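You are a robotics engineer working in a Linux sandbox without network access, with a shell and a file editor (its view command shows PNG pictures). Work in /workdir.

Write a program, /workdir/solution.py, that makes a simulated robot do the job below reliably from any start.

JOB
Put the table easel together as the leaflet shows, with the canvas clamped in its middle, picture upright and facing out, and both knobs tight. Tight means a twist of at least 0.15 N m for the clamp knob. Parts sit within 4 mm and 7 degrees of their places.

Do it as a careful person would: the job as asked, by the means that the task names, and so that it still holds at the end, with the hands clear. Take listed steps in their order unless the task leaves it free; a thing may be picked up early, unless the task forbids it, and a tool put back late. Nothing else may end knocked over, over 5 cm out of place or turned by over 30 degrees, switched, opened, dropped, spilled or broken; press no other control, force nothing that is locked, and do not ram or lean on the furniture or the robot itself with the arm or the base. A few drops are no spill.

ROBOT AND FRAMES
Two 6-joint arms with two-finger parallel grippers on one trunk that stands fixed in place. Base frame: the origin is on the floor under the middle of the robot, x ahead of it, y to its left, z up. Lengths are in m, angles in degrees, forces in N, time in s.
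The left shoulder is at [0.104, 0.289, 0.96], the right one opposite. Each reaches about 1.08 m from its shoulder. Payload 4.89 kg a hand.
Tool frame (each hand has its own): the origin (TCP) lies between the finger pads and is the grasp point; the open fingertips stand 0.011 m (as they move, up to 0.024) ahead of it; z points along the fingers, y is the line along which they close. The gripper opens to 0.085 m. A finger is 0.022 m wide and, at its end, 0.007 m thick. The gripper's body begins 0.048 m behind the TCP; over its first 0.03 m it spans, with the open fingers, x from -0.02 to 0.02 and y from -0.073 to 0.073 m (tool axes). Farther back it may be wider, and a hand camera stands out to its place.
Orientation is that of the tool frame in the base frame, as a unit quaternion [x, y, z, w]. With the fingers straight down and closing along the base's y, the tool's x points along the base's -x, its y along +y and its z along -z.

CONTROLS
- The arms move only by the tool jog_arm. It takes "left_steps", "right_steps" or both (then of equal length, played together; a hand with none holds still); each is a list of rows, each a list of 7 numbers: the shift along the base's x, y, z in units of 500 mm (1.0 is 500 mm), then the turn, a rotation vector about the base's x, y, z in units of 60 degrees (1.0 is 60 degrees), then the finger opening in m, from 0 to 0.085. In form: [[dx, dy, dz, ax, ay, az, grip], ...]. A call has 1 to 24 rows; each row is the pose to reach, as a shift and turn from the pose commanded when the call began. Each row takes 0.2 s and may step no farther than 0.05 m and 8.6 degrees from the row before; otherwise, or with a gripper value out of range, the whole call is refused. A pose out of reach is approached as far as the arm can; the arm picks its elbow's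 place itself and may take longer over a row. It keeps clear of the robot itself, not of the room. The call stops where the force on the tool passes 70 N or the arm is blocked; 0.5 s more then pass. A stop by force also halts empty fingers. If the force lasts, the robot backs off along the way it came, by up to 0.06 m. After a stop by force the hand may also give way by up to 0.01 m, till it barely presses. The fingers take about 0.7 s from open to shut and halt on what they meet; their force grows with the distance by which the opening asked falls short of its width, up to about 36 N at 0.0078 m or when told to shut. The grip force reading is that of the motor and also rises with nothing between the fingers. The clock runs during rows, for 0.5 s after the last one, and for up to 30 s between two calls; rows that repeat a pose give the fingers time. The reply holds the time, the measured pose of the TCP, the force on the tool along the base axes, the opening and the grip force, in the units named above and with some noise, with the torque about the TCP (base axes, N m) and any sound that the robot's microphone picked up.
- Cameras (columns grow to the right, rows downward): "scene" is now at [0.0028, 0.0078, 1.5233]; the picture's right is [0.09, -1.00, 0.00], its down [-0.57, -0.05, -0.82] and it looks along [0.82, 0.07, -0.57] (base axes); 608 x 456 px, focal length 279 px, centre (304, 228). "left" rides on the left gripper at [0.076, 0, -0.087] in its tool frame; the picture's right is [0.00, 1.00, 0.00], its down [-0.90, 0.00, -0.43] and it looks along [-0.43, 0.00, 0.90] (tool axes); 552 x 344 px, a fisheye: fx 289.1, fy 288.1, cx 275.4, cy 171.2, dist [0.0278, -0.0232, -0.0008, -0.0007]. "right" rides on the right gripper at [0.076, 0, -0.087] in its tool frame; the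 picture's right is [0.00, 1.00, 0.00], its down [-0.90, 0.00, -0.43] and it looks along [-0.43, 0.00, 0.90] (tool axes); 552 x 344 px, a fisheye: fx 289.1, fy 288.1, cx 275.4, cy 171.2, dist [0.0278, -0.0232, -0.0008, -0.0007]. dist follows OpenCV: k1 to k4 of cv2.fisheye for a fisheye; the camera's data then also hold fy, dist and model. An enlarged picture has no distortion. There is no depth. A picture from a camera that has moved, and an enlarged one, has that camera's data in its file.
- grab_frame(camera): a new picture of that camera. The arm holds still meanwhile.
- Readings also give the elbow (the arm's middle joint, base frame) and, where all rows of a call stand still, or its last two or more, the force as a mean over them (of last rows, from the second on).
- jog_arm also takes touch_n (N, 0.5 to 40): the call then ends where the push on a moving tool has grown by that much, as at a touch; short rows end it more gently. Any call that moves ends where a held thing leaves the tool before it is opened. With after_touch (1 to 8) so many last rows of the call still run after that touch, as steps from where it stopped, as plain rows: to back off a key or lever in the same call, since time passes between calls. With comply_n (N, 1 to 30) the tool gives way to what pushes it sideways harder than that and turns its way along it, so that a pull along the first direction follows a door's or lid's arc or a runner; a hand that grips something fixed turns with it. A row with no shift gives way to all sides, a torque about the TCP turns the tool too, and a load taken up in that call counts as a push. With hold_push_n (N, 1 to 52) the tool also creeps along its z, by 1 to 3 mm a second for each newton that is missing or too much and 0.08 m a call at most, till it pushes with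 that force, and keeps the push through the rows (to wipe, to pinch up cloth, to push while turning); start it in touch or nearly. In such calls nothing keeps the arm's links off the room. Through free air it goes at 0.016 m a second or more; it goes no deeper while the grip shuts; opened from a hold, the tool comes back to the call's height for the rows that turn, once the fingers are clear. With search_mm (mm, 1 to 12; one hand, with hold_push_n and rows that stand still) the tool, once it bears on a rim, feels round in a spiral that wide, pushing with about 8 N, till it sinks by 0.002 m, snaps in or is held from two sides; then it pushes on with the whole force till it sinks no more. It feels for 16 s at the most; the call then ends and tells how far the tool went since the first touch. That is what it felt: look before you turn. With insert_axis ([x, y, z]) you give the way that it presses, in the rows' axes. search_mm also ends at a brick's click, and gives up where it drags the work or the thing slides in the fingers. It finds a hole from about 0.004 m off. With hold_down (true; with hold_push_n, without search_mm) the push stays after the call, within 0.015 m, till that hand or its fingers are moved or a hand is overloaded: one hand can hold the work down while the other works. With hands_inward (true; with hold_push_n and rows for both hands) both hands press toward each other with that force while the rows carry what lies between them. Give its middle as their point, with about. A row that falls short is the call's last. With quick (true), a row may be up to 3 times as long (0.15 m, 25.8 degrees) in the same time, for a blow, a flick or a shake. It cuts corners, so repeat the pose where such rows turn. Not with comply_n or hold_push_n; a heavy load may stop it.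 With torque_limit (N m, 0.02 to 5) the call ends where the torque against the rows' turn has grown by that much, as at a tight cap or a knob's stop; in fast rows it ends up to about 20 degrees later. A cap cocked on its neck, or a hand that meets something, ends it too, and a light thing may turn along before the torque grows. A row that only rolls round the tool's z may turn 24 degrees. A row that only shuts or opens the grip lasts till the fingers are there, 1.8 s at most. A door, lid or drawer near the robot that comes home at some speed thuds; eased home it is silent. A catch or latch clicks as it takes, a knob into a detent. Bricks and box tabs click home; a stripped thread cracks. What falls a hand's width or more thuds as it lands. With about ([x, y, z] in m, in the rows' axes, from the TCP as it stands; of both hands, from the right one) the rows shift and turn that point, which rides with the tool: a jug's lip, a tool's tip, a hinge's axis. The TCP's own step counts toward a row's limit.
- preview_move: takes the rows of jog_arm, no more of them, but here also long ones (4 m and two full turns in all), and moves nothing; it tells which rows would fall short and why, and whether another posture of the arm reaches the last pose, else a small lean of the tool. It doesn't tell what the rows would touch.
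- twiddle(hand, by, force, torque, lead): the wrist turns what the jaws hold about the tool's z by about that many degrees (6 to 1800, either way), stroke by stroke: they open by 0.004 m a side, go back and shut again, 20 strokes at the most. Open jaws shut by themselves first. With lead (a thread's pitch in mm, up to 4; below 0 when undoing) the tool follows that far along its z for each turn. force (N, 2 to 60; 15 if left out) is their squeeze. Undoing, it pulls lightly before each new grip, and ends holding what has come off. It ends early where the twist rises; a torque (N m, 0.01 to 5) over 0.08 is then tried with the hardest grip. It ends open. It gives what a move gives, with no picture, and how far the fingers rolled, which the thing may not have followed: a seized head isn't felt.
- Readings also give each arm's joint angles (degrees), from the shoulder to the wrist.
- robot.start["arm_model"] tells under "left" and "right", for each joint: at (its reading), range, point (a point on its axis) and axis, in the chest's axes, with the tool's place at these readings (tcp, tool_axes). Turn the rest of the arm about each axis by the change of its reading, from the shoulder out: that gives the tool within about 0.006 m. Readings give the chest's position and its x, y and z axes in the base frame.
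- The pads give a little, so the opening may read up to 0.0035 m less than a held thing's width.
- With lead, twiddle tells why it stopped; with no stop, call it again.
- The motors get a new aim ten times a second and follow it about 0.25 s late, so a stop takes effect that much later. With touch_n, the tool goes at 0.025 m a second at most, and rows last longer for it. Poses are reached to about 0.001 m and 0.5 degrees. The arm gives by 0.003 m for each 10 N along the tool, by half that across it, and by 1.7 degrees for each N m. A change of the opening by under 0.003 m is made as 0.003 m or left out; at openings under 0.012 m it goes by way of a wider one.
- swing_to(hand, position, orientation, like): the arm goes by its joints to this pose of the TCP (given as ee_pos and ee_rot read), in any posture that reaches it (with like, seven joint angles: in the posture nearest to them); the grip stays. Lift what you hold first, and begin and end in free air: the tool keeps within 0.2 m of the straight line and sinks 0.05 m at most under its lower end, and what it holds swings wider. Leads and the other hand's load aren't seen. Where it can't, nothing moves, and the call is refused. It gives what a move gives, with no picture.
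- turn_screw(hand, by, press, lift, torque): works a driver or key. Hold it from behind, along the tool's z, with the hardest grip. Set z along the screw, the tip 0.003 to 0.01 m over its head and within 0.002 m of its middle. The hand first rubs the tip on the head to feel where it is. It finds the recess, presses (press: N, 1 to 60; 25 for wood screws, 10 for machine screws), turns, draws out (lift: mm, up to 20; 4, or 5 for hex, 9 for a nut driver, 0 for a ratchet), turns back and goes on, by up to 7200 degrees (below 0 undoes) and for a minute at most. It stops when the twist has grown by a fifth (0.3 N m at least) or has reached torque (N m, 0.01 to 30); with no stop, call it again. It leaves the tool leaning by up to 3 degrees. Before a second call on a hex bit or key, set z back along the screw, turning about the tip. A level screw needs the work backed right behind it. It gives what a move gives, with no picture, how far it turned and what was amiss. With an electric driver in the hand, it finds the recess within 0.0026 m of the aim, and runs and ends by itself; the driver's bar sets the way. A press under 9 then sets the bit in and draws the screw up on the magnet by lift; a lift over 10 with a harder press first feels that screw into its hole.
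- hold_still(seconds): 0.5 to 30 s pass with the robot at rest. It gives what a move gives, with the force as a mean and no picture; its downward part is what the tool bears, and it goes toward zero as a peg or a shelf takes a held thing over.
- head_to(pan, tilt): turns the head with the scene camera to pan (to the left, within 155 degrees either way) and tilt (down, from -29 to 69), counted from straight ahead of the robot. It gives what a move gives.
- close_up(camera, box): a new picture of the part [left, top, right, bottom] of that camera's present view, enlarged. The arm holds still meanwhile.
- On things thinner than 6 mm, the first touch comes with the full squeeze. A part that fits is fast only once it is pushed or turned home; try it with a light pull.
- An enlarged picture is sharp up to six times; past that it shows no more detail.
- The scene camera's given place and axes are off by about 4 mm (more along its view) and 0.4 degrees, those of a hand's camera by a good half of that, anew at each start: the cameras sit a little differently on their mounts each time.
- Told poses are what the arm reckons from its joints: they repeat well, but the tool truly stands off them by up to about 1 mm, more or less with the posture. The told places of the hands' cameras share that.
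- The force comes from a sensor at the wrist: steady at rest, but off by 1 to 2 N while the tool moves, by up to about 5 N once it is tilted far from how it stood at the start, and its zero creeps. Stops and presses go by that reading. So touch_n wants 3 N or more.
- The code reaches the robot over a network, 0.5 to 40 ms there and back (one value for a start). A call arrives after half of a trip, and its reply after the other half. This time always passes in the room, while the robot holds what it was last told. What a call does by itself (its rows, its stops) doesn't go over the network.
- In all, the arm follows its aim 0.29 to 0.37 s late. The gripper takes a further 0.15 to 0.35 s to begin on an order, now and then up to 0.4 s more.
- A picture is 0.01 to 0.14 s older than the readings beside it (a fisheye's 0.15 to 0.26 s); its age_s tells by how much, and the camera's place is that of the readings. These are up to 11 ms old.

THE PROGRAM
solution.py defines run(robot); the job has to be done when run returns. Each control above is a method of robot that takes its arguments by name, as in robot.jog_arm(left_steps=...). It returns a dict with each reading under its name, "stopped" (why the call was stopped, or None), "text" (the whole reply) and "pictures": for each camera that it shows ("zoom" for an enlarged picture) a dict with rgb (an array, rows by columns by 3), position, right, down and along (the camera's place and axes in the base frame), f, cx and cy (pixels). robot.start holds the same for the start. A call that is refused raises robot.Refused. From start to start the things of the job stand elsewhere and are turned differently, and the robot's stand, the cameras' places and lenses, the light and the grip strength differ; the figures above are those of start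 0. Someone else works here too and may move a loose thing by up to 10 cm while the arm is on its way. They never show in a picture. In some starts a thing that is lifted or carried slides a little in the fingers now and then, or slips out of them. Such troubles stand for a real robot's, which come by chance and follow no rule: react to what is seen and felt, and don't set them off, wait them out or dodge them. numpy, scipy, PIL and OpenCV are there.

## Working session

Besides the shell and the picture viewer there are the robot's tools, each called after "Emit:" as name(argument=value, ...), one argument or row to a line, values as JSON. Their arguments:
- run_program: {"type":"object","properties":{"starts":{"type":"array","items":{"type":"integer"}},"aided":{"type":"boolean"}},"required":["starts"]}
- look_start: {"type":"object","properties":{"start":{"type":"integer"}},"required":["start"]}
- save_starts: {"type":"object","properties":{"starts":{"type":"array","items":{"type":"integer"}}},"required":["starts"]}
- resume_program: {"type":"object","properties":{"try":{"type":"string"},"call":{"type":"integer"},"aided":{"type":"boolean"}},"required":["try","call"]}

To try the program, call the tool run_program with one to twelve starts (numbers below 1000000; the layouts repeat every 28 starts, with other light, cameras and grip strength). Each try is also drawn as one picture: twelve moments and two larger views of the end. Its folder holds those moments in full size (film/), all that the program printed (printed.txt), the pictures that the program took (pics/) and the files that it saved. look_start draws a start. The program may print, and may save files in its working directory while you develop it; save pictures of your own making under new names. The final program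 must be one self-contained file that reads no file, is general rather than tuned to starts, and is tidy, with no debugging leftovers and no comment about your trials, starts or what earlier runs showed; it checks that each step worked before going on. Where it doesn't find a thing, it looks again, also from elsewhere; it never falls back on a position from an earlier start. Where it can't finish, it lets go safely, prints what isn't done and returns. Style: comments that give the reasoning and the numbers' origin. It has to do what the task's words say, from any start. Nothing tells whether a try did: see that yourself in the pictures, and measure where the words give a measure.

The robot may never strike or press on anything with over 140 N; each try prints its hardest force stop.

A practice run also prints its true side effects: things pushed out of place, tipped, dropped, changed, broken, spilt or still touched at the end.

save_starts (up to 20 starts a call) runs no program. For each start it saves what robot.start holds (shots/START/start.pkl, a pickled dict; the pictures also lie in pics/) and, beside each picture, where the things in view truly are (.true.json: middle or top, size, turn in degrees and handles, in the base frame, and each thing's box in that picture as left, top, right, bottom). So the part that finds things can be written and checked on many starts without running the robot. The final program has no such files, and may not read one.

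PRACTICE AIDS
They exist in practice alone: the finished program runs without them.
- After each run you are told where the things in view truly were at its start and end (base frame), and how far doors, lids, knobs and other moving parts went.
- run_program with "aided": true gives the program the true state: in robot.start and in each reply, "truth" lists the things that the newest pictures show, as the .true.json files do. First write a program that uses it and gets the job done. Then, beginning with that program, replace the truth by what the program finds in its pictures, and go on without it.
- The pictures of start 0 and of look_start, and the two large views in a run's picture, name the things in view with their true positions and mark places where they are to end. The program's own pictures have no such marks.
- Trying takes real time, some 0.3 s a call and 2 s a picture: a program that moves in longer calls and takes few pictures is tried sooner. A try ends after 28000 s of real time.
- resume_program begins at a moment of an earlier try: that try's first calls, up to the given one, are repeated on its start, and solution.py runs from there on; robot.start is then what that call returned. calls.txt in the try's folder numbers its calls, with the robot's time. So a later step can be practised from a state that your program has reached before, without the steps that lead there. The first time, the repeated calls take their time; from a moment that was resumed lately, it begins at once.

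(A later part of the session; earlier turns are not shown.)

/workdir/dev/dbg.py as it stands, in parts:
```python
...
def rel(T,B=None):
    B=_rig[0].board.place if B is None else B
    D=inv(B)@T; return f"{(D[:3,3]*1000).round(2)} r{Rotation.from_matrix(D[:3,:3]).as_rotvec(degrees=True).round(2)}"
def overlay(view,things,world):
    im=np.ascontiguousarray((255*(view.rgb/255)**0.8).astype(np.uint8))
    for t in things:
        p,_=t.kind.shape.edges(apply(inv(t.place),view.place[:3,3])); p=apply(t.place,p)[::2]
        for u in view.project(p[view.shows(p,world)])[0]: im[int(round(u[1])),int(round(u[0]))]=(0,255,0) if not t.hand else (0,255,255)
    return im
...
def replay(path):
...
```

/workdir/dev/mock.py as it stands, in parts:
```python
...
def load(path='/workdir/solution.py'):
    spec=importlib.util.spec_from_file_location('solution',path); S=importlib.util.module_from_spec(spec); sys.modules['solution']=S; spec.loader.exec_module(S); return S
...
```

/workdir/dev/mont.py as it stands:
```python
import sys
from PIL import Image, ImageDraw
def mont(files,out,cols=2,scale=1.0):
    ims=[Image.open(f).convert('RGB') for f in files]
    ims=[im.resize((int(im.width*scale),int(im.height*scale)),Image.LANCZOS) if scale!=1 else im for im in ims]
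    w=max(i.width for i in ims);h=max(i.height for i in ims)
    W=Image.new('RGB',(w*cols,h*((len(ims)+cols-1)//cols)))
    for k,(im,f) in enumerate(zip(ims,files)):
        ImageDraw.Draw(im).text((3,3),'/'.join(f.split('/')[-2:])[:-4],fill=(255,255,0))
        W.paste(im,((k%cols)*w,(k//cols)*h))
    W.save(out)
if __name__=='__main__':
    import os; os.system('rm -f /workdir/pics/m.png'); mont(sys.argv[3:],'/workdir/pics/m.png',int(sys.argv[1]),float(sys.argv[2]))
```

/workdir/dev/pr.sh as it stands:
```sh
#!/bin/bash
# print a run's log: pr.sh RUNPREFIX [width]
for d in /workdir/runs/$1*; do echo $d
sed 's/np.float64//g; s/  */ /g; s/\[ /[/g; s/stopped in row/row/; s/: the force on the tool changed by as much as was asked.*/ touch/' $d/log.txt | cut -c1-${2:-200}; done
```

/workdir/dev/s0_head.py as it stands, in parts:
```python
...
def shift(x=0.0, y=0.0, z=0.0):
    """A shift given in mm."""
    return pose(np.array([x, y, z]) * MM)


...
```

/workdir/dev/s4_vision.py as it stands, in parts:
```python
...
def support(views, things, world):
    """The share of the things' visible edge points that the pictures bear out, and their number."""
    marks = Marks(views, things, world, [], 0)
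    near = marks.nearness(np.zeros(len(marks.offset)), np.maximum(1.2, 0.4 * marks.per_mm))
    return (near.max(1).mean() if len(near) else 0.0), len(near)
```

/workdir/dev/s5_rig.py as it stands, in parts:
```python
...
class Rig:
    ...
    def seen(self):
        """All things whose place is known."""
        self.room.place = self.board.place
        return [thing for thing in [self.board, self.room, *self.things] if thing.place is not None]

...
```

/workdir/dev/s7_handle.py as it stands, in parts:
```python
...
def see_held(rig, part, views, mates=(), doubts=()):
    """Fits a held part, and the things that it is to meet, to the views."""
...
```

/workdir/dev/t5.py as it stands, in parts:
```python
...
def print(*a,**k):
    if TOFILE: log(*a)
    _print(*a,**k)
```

```bash
cd /workdir/dev; for r in 017_start15 "017_start1/"; do sed 's/np.float64//g; s/  */ /g; s/\[ /[/g' /workdir/runs/${r%/}/log.txt | cut -c1-170 | awk '/usable knob/{k=1} (k&&!/rest|rows|usable/)||/spot_in|confirm|seat |Setback/'; echo; done; ls /workdir/runs/017_start0/ | grep "^v0[456]" | tr '\n' ' '
```

```text
[57s c30] spot_in clamp 4 [-45.68 -303.99 2.85] r[15.51 0.54 -174.84] 8s
[86s c34] confirm clamp True
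[86s c34] spot_in cup 4 [-124.77 -378.82 0.53] r[0.14 0.19 69.34] 6s
[100s c38] confirm cup True
[100s c38] spot_in knob 4 [-123.25 -312.69 0.7 ] r[-4.48 0.5 -74.15] 6s
[112s c42] confirm knob True
[112s c42] spot_in knob 4 None 6s
[127s c48] spot_in knob 3 [166.39 -225.2 2.15] r[108.75 -60.94 111.63] 5s
[148s c55] confirm knob True
[208s c84] seat [-0.01 0.07 -0.31] r[-0.06 0.45 0.38] True
[287s c118] seat [-0.09 0.13 0.45] r[-0.1 0.53 1.05] True
[312s c129] Setback: the left hand didn't get the top rail.
[324s c135] confirm top rail False
[331s c140] spot_in top rail 3 [-73.57 319.54 -0.34] r[-0.23 -0.08 -91.67] 7s
[346s c144] confirm top rail True
[427s c185] seat [0.53 -0.39 1.07] r[0.14 -0.34 0.17] True
[427s c185] pick ('left', 0.028, '[-6.62 -14.2 17.2 ] r[-54.92 86.2 47.74]', array([0., 0., 1.]), 'skew', 0, 'passes', 0) 0.0s
[448s c196] see_lying True [-122.08 -312.55 0.58] r[0.33 -0.68 -73.8 ]
[455s c199] take True left 0.0268 44.2 [-0.97 -0. 0.19] r[0. -0.11 -0. ]
[464s c203] setback the left arm fell short
[470s c207] setback the left arm fell short
[477s c212] setback the left arm fell short
[482s c216] setback the left arm fell short
[482s c216] saved over8.pkl
[487s c218] carry [18.06 -19.31 -3.32] r[-1.38 0.75 -4.3 ] F[0.48 -2.3 -2.76] T[0.27 -0.29 -0.1 ]
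[498s c225] slide [17.53 -19.13 -3.89] r[-1.4 0.59 -3.86] F[0.84 -3.01 -0.86] T[0.23 -0.17 -0.07]
[501s c226] slide [17.71 -19.37 -7.02] r[-1.48 0.56 -3.93] F[1.65 -3.21 -0.82] T[0.3 -0.2 -0.03]
[503s c227] slide [18.14 -19.34 -8.58] r[-1.44 0.68 -3.83] F[1.05 -3.71 -0.93] T[0.3 -0.21 -0.04]
[505s c228] slide [17.82 -19.03 -10.16] r[-1.44 0.68 -3.83] F[0.66 -3.71 0.12] T[0.27 -0.19 -0.1 ]
[507s c229] slide [17.59 -19.73 -11.73] r[-1.44 0.68 -3.83] F[0.57 -3.41 0.61] T[0.23 -0.16 -0.18]
[509s c230] slide [17.83 -19.82 -14.12] r[-1.44 0.68 -3.83] F[0.94 -3.21 0.27] T[0.27 -0.16 -0.13]
[511s c231] slide [17.43 -19.52 -15.82] r[-1.44 0.68 -3.83] F[1.13 -3.21 0.92] T[0.22 -0.11 -0.15]
[513s c232] slide [17.48 -19.42 -18.36] r[-1.4 0.77 -3.94] F[1.5 -3.31 -0.03] T[0.33 -0.21 -0.11]
[515s c233] slide [16.86 -19.4 -20.5 ] r[-1.44 0.68 -3.83] F[2.07 -3.82 0.17] T[0.35 -0.17 -0.04]
[515s c236] see_held 0.78 [(0.0, 0.0), (0.78, 138.0), (0.0, 0.0)] grasp [-10.51 -11.8 17.49] r[-42.22 90.31 37.05]
[515s c236] joint [18.82 -15.65 -20.08] r[-2.73 1.49 -3.81] F[2.07 -3.81 0.22] T[0.35 -0.17 -0.04] ['[0.15 -54.82 -39.57] r[0.68 -0.03 0.53]']
[519s c237] spin [20.51 -17.7 -20.74] r[-2.26 1.9 -32.58] F[-0.73 -2.69 0.01] T[0.16 -0.18 -0.11]
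[522s c238] spin [20.22 -20.26 -20.81] r[-1.54 2.79 -61.51] F[-1.9 -3.18 0.32] T[0.13 -0.16 0.01]
[525s c239] spin [19.66 -20.76 -21.25] r[-1.15 3.58 -90.06] F[-1.15 -1.7 -0.99] T[0.04 -0.03 -0.01]
[528s c240] spin [17.76 -21.87 -21.57] r[-0.19 3.56 -118.68] F[-1.05 -1.37 1.87] T[0.3 0.06 -0.04]
[528s c243] see_held 0.79 [(0.82, 11.0), (0.76, 64.0), (0.99, 6.0)] grasp [-11.12 -12.59 17.14] r[-41.61 88.94 37.42]
[528s c243] joint [18.95 -24.45 -21.89] r[0.11 5.96 -119.82] F[-1.07 -1.36 1.86] T[0.3 0.05 -0.04] ['[0.23 -54.97 -39.64] r[0.28 -0.36 1.71]']
[530s c244] open F[-0.99 -1.19 0.94] T[0.212, 0.108, -0.043] w0.0359
[530s c246] peek [19.35 -21.28 -23.14] r[0.55 5.7 -118.65] [array([0.44, 11. ]), array([0.25, 86. ])]
[536s c248] empty
[537s c249] open F[-1.1 -0.59 -2.34] T[0.295, -0.232, -0.068] w0.0359
[537s c251] peek [19.96 -22.43 -23.13] r[0.7 5.98 -118.64] [array([0., 0.]), array([0.25, 164. ])]
[537s c251] {'head_to': 1.266028881072998, 'hold_still': 35.289101123809814, 'grab_frame': 1.1708271503448486, 'close_up': 113.89277791976929, 'jog_arm': 954.968316078186

[56s c30] spot_in clamp 4 [-15.76 -226.41 3.07] r[1.22 8.71 -15.56] 9s
[87s c34] confirm clamp True
[87s c34] spot_in cup 4 [190.94 -290.8 -11.37] r[6.06 -3.13 -136.42] 7s
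[116s c44] confirm cup True
[116s c44] spot_in knob 4 [-153.32 -154.39 0.57] r[-0.92 -0.2 -57.1 ] 6s
[133s c51] confirm knob True
[133s c51] spot_in knob 4 [-122.84 -381.32 0.8 ] r[1.01 0.58 45.28] 6s
[150s c57] confirm knob True
[203s c84] seat [-0.04 -0.12 0.5 ] r[-0.02 0.56 0.3 ] True
[280s c117] seat [-0.18 0.22 0.31] r[-0.22 0.73 0.5 ] True
[395s c173] seat [2.83 0.02 0.45] r[0.08 -1.67 0.42] True
[395s c173] pick ('left', 0.028, '[-5.36 -14.72 17.2 ] r[-59.02 84.29 51.31]', array([0., 0., 1.]), 'skew', 0, 'passes', 0) 0.0s
[407s c177] see_lying True [-153.68 -154.64 -0.96] r[-0.1 -0.12 -57.15]
[413s c180] take True left 0.0273 24.4 [0.3 -0. 0.16] r[-0. -0.26 0. ]
[424s c185] carry [-0.34 -0.41 24.54] r[0.04 0.3 -0.17] F[0.99 0.66 2.94] T[-0.34 0.33 -0. ]
[429s c189] see_held 0.77 [(0.17, 3.0), (0.78, 167.0), (0.0, 0.0)] grasp [-13.26 -9.26 16.23] r[-33.9 93.53 29.89]
[429s c189] joint [-2.41 -0.61 24.87] r[0.13 -0.66 -0.14] F[1.26 0.45 2.91] T[-0.34 0.34 0.04] ['[0.31 -55.37 -40. ] r[-0.55 1.44 1.02]']
[431s c190] carry [-0.1 -0.78 23.93] r[-0.03 -0.26 0.38] F[1.32 0.35 3.12] T[-0.36 0.36 0.05]
[431s c190] saved over8.pkl
[433s c191] carry [0.14 0.27 17.24] r[-0. -0.27 -0.13] F[1.62 0.64 3.19] T[-0.37 0.39 0.05]
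[444s c198] slide [0.67 0.18 15.1 ] r[-0. -0.27 -0.13] F[1.5 0.54 3.26] T[-0.37 0.39 0.06]
[446s c199] slide [0.08 -0.08 13.18] r[0.05 -0.43 -0.13] F[1.4 0.63 4.77] T[-0.36 0.39 0.04]
[446s c200] STOP jog_arm stopped in row 5 (left hand): the force on the tool changed by as much as was asked; the commanded pose now lies on the row's line, as far along 
[448s c200] slide [-0.26 0.07 13.1 ] r[0.09 -0.31 -0.02] F[1.61 0.63 4.72] T[-0.35 0.38 0.05]
[448s c203] see_held 0.77 [(0.11, 1.0), (0.78, 162.0), (0.0, 0.0)] grasp [-15.23 -10.82 13.98] r[-32.64 89.63 30.61]
[448s c203] joint [0.66 0.48 14.55] r[-2.23 2.9 -0.22] F[1.61 0.61 4.72] T[-0.35 0.38 0.05] ['[0.45 -55.51 -40.48] r[-0.67 1.46 1.22]']
[451s c204] spin [1.15 -0.05 15.12] r[-1.73 3.67 -26.36] F[1.4 0.53 3.24] T[-0.14 0.4 -0.02]
[453s c205] spin [0.89 -0.77 14.86] r[-0.8 3.97 -53.01] F[0.35 0.33 5.89] T[0.03 0.4 -0.11]
[456s c206] spin [0.72 -1.18 14.94] r[0.18 4.06 -79.3 ] F[-0.69 -0.17 7.92] T[0.26 0.33 0.02]
[459s c207] spin [0.69 -1.46 14.97] r[0.86 3.98 -105.49] F[-1.28 -0.46 7.8 ] T[0.44 0.17 0.13]
[459s c210] see_held 0.61 [(0.55, 119.0), (0.72, 95.0), (0.22, 6.0)] grasp [-14.55 -11.7 14.26] r[-32.12 91.26 31.33]
[459s c210] joint [2.79 -3.2 15.17] r[-0.87 3.43 -105.57] F[-1.24 -0.51 7.8 ] T[0.44 0.17 0.13] ['[0.69 -55.67 -40.59] r[-1.03 1.18 1.4 ]']
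[459s c211] SOUND heard thud
[462s c211] NOTE heard: thud
[462s c211] open F[-0.61 0.37 4.06] T[0.531, 0.179, 0.118] w0.0359
[462s c213] peek [0.3 -2.44 13.18] r[-0.72 3.97 -105.4 ] [array([0.25, 124. ]), array([0.3, 109. ])]
[468s c215] empty
[469s c216] open F[1.56 0.94 2.97] T[-0.335, 0.346, 0.026] w0.0359
[469s c218] peek [1.46 -4.5 10.47] r[-0.5 3.88 -105.41] [array([0.43, 25. ]), array([0.19, 163. ])]
[469s c218] {'head_to': 1.4439520835876465, 'hold_still': 11.406778573989868, 'grab_frame': 1.1942987442016602, 'close_up': 107.63951468467712, 'jog_arm': 825.60522079467

v040_scene_c134.jpg v041_left_c140.jpg v042_right_c149.jpg v043_left_c150.jpg v044_left_c162.jpg v045_right_c163.jpg v046_right_c175.jpg v047_left_c176.jpg v048_scene_c177.jpg v049_right_c179.jpg v050_left_c180.jpg v051_scene_c181.jpg v052_right_c189.jpg v053_left_c190.jpg v054_scene_c191.jpg v055_left_c195.jpg v056_right_c206.jpg v057_left_c207.jpg v058_scene_c208.jpg v059_right_c220.jpg v060_left_c221.jpg v061_scene_c222.jpg v062_right_c227.jpg v063_left_c228.jpg v064_scene_c229.jpg v065_right_c231.jpg v066_left_c232.jpg v067_right_c236.jpg v068_left_c237.jpg 
```

```bash
cd /workdir/dev; ./pr.sh 017_start15 210 | awk '/usable top rail/{k=1} /usable knob/{k=0} k' | head -24; ./pr.sh 017_start15 400 | grep -A12 "range" | grep -v "^--" | cut -c1-330| head -24; sed -n '200,206p' /workdir/runs/017_start15/calls.txt | cut -c1-300; cd /workdir/runs/017_start0; python3 /workdir/dev/mont.py 3 0.8 v056* v057* v059* v060* v062* v063*
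```

```text
[287s c118] == usable top rail {'left': [0.0, 0.0], 'right': [0.02, 0.02]} 0.0s
[287s c118] pick ('left', (0.022), '[-0. -40.8 26.17] r[-127.28 -127.28 -0. ]', array([0., 0., 1.]), 'skew', 0, 'passes', 1) 1.9s
[302s c124] see_lying True [-30.06 364.76 -0.5 ] r[0.07 0.09 90.01]
[310s c128] take False left 0.0359 0.1 
[312s c129] Setback: the left hand didn't get the top rail.
[324s c135] best_fit top rail 2 1 2 0.05 [-29.98 361.13 1.58] r[-1.04 -0.82 90.99]
[324s c135] best_fit top rail 2 1 8 0.19 [-32.88 369.2 33.48] r[-1.86 -0.5 89.37]
[324s c135] confirm top rail False
[331s c140] best_fit top rail 3 3 2 0.92 [-73.57 319.54 -0.34] r[-0.23 -0.08 -91.67]
[331s c140] spot_in top rail 3 [-73.57 319.54 -0.34] r[-0.23 -0.08 -91.67] 7s
[346s c144] best_fit top rail 2 1 2 0.95 [-73.51 319.65 -0.37] r[0.1 0.14 -91.65]
[346s c144] best_fit top rail 2 2 2 0.95 [-73.51 319.61 11.62] r[-125.34 129.01 0.25]
[346s c144] confirm top rail True
[346s c144] == usable top rail {'left': [0.0, 0.0], 'right': [0.02, 0.02]} 0.0s
[346s c144] pick ('left', (0.022), '[0. 68. -14.17] r[0. 0. 90.]', array([0., 0., 1.]), 'skew', 10, 'passes', 1) 0.9s
[351s c147] see_lying True [-74.07 319.17 11.96] r[-125.36 129.05 0.39]
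[358s c150] take True left 0.022 43.9 [-0.35 0. -0.2 ] r[0. 0.14 0. ]
[376s c158] see_held 0.92 [(0.93, 342.0), (0.91, 204.0)] grasp [-0.31 70.86 -15.16] r[1.42 1.93 90.2 ]
[384s c161] take True right 0.012 44.2 [0.18 0. -0.01] r[0. -0.12 0. ]
[388s c163] handed to right [-53.19 -115.42 100.6 ] r[32.65 107.78 -4.56]
[408s c171] carry [0.72 0.87 36.58] r[0.27 0.14 0.03] F[1.84 -1.79 -0.57] T[-0.08 -0.15 0.2 ]
[412s c175] see_held 0.96 [(0.97, 205.0), (0.95, 182.0), (0.94, 127.0)] grasp [-18.24 -0.24 5.26] r[68.92 69.26 69.02]
[412s c175] joint [2.41 -0.54 36.75] r[0.92 0.59 -0.43] F[1.79 -1.6 -0.39] T[-0.09 -0.11 0.16] ['[-0.01 -55.06 -40.19] r[-0.37 0.28 0.28]', '[0.04 55.01 -39.88] r[-0.34 0.15 0.15]']
[414s c176] carry [0.43 0.16 36.36] r[-0.03 0.02 -0.17] F[2.14 -1.7 -0.64] T[-0.08 -0.16 0.17]
[427s c185] range 0 [-65, -50, -45, -40, -35, -30, -25, -20, -15, -10, -5, 0, 5, 10, 15, 20, 25, 30, 35, 40, 45, 50]
[427s c185] range 180 [-65, -50, 10, 15, 20, 25, 30, 35, 40, 45, 50]
[427s c185] range 0 [-75, -70, -65, -60, -55, -50, -45, -40, -35, -30, -25, -20, -15, -10, -5, 0, 5, 10, 15, 20, 25, 30, 35, 40, 45, 50, 55]
[427s c185] range 180 [-75, -70, -65, -60, -55, -50, -45, -40, -35, 0, 5, 10, 15, 20, 25, 30, 35, 40, 45, 50, 55]
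[427s c185] range 0 [-90, -85, -80, -75, -70, -65, -60, -55, -50, -45, -40, -35, -30, -25, -20, -15, -10, -5, 0, 5, 10, 15, 20, 25, 30, 35, 40, 45]
[427s c185] range 180 [-90, -85, -80, -75, -70, -65, -60, -55, -50, -45, -40, -35, -30, 0, 5, 10, 15, 20, 25, 30, 35, 40, 45]
[427s c185] == usable knob {'left': [1.01, 1.01], 'right': [0.08]} 0.0s
[427s c185] pick ('left', 0.028, '[-6.62 -14.2 17.2 ] r[-54.92 86.2 47.74]', array([0., 0., 1.]), 'skew', 0, 'passes', 0) 0.0s
[448s c196] see_lying True [-122.08 -312.55 0.58] r[0.33 -0.68 -73.8 ]
[455s c199] take True left 0.0268 44.2 [-0.97 -0. 0.19] r[0. -0.11 -0. ]
[464s c203] setback the left arm fell short
[470s c207] setback the left arm fell short
[477s c212] setback the left arm fell short
[482s c216] setback the left arm fell short
[482s c216] saved over8.pkl
[487s c218] carry [18.06 -19.31 -3.32] r[-1.38 0.75 -4.3 ] F[0.48 -2.3 -2.76] T[0.27 -0.29 -0.1 ]
[489s c219] rest F[0.17 -2.3 -2.71] T[0.278, -0.282, -0.143] w0.0264
[490s c220] rest F[0.29 -2.3 -2.8 ] T[0.286, -0.292, -0.131] w0.0264
200 457.3 s jog_arm
201 458.7 s jog_arm
202 462.4 s jog_arm
203 463.9 s jog_arm
204 466.0 s hold_still
205 467.3 s jog_arm
206 468.2 s jog_arm
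```

View /workdir/pics/m.png

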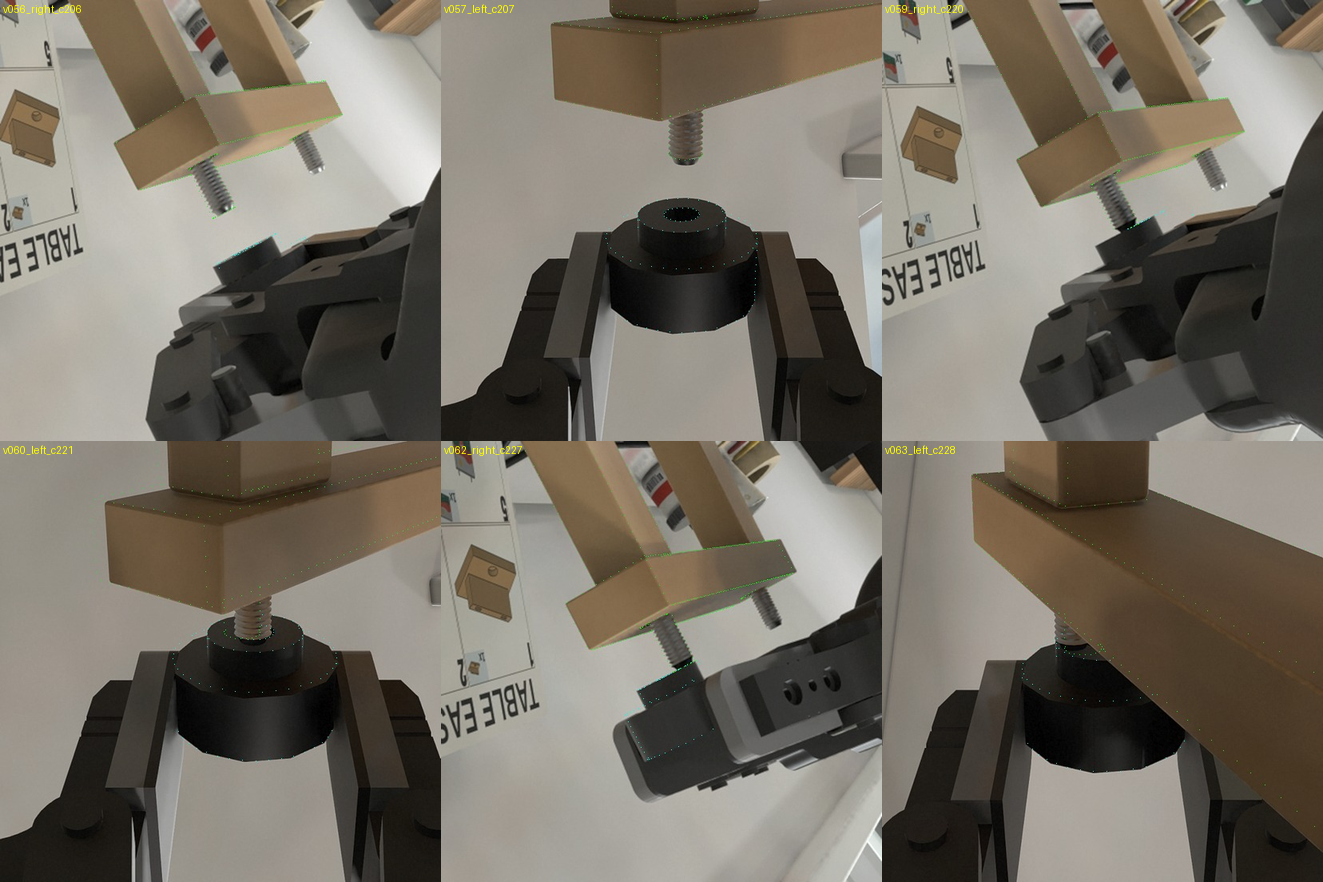

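```bash
cd /workdir/dev; cat q5.py; ls /workdir/runs/017_start0/r0[456]* /workdir/runs/017_start1/r0[56]* | xargs -n1 basename | tr '\n' ' '; cat > q9.py <<'EOF'
from mock import *
from PIL import Image
S=load(); S.SAVE=False
for path in sys.argv[1:]:
    rig,views,idx=S.replay('/workdir/runs/'+path)
    part,up,rail=[rig.things[i] for i in idx]
    D=S.Doubt
    doubts=[D(views[:1],0.5,.1),D(views[1:2],.5,.1),D(views[2:],.5,.05),D([up,rail],.25,(.6,.6,.5),up.place@S.shift(z=20)),D([up],.3,(.05,.05,1),up.place@S.shift(z=280)),D([rail],.5,.4)]
    doubts=[doubts[3]]+doubts[:3]+doubts[4:]
    S.see_held(rig,part,views,[up,rail],doubts)
    print(path,S.rel(part.place,up.place@S.shift(z=286.2)),'up',S.rel(up.place,rig.things[0].place@S.BLOCK),'rail',S.rel(rail.place,up.place@S.shift(0,55,274.2)),[d.step.round(1) for d in doubts[1:3]])
    print([[tuple(np.round(S.support([v],[t],rig.seen()),2).tolist()) for t in (part,up,rail)] for v in views])
    for i,v in enumerate(views[:2]): Image.fromarray(S.overlay(v,[part,up,rail],rig.seen())).save(f'/workdir/pics/o{i}.png')
EOF
python3 q9.py 017_start0/r056_knob.pkl 017_start0/r062_knob.pkl 017_start0/r059_knob.pkl; python3 mont.py 2 1.3 /workdir/pics/o0.png /workdir/pics/o1.png
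```

```text
import sys; sys.path.insert(0,'/workdir')
import solution as S
from solution import *
from PIL import Image
S.SAVE=False
rig,views,idx=replay(sys.argv[1]); part,*mates=[rig.things[i] for i in idx]
P0=part.place.copy()
doubts = [Doubt(views[:1], 1, 0.1), Doubt(views[1:2], 0.5, 0.1), Doubt(views[2:], 0.5, 0.05)]
doubts += [play_in_socket(mate) for mate in mates if mate.kind is UPRIGHT]
see_held(rig,part,views,mates,doubts); print(rel(part.place,P0)); print([d.step for d in doubts])
P1=part.place
for dz in np.arange(-1,4.1,.5):
    part.place=P1@shift(z=dz); print(dz,[np.round(support([v],[part],rig.seen()),2) for v in views[:2]])
part.place=P0
for d in doubts[:3]: pass
ims=[]
for v in views[:2]:
    im=overlay(v,[part,*mates],rig.seen()); c=v.project(part.middle())[0].astype(int)
    ims.append(cv2.resize(im[c[1]-120:c[1]+120,c[0]-120:c[0]+120],None,fx=3,fy=3,interpolation=cv2.INTER_CUBIC))
Image.fromarray(np.hstack(ims)).save('/workdir/pics/m.png')
r041_top_rail.pkl r042_top_rail.pkl r044_top_rail.pkl r046_top_rail.pkl r049_top_rail.pkl r052_top_rail.pkl r055_knob.pkl r056_knob.pkl r059_knob.pkl r062_knob.pkl r065_knob.pkl r067_knob.pkl r051_knob.pkl r054_knob.pkl r057_knob.pkl r059_knob.pkl [480s c0] see_held 0.78 [(0.85, 73.0), (0.75, 172.0), (0.0, 0.0)] grasp [-11.48 -13.02  16.77] r[-42.52  90.34  36.73]
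017_start0/r056_knob.pkl [-0.11 -1.42 23.92] r[-0.04  0.62  0.52] up [  0.75 -54.82 -39.85] r[-0.65  0.56  0.58] rail [-0.68 -0.5   1.12] r[ 0.44 -0.46 -0.24] [array([-1.1,  0.2, -0.4, -0.1, -1. , -0.3]), array([ 0.7, -0.2, -1.2,  0.5, -0. , -0.7])]
[[(0.85, 73.0), (0.88, 143.0), (0.91, 208.0)], [(0.75, 172.0), (0.86, 87.0), (0.89, 209.0)], [(0.0, 0.0), (0.0, 0.0), (0.93, 73.0)]]
[511s c0] see_held 0.71 [(0.71, 133.0), (0.69, 91.0), (0.95, 7.0)] grasp [-11.21 -13.08  17.23] r[-41.99  90.74  37.44]
017_start0/r062_knob.pkl [ 1.32 -1.14 13.74] r[  -0.27    0.14 -117.1 ] up [  0.27 -54.99 -39.8 ] r[-1.15  1.17  3.04] rail [-0.64 -1.9   1.76] r[ 1.01 -0.12 -2.08] [array([-0.4, -0.4, -0.9,  0.2, -0.1,  0.2]), array([ 0.6, -0.7,  0.7, -1.6, -0.1,  0. ])]
[[(0.71, 133.0), (0.42, 160.0), (0.87, 211.0)], [(0.69, 91.0), (0.42, 60.0), (0.9, 216.0)], [(0.95, 7.0), (0.77, 113.0), (0.88, 121.0)]]
[498s c0] see_held 0.75 [(0.89, 34.0), (0.73, 161.0), (0.0, 0.0)] grasp [-11.56 -12.78  17.24] r[-42.45  90.57  36.88]
017_start0/r059_knob.pkl [ 0.65 -1.13 13.36] r[0.57 0.53 0.16] up [  0.21 -55.2  -39.72] r[-1.27  0.73  0.92] rail [-1.3  -3.96  1.38] r[ 1.13 -0.19 -0.58] [array([-1.4, -0.2, -0.9,  0. , -1.1,  1.1]), array([ 0.3, -0.8,  0.3,  0. ,  0.2, -1.6])]
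[[(0.89, 34.0), (0.9, 133.0), (0.89, 215.0)], [(0.73, 161.0), (0.59, 71.0), (0.93, 205.0)], [(0.0, 0.0), (0.0, 0.0), (0.93, 90.0)]]
```

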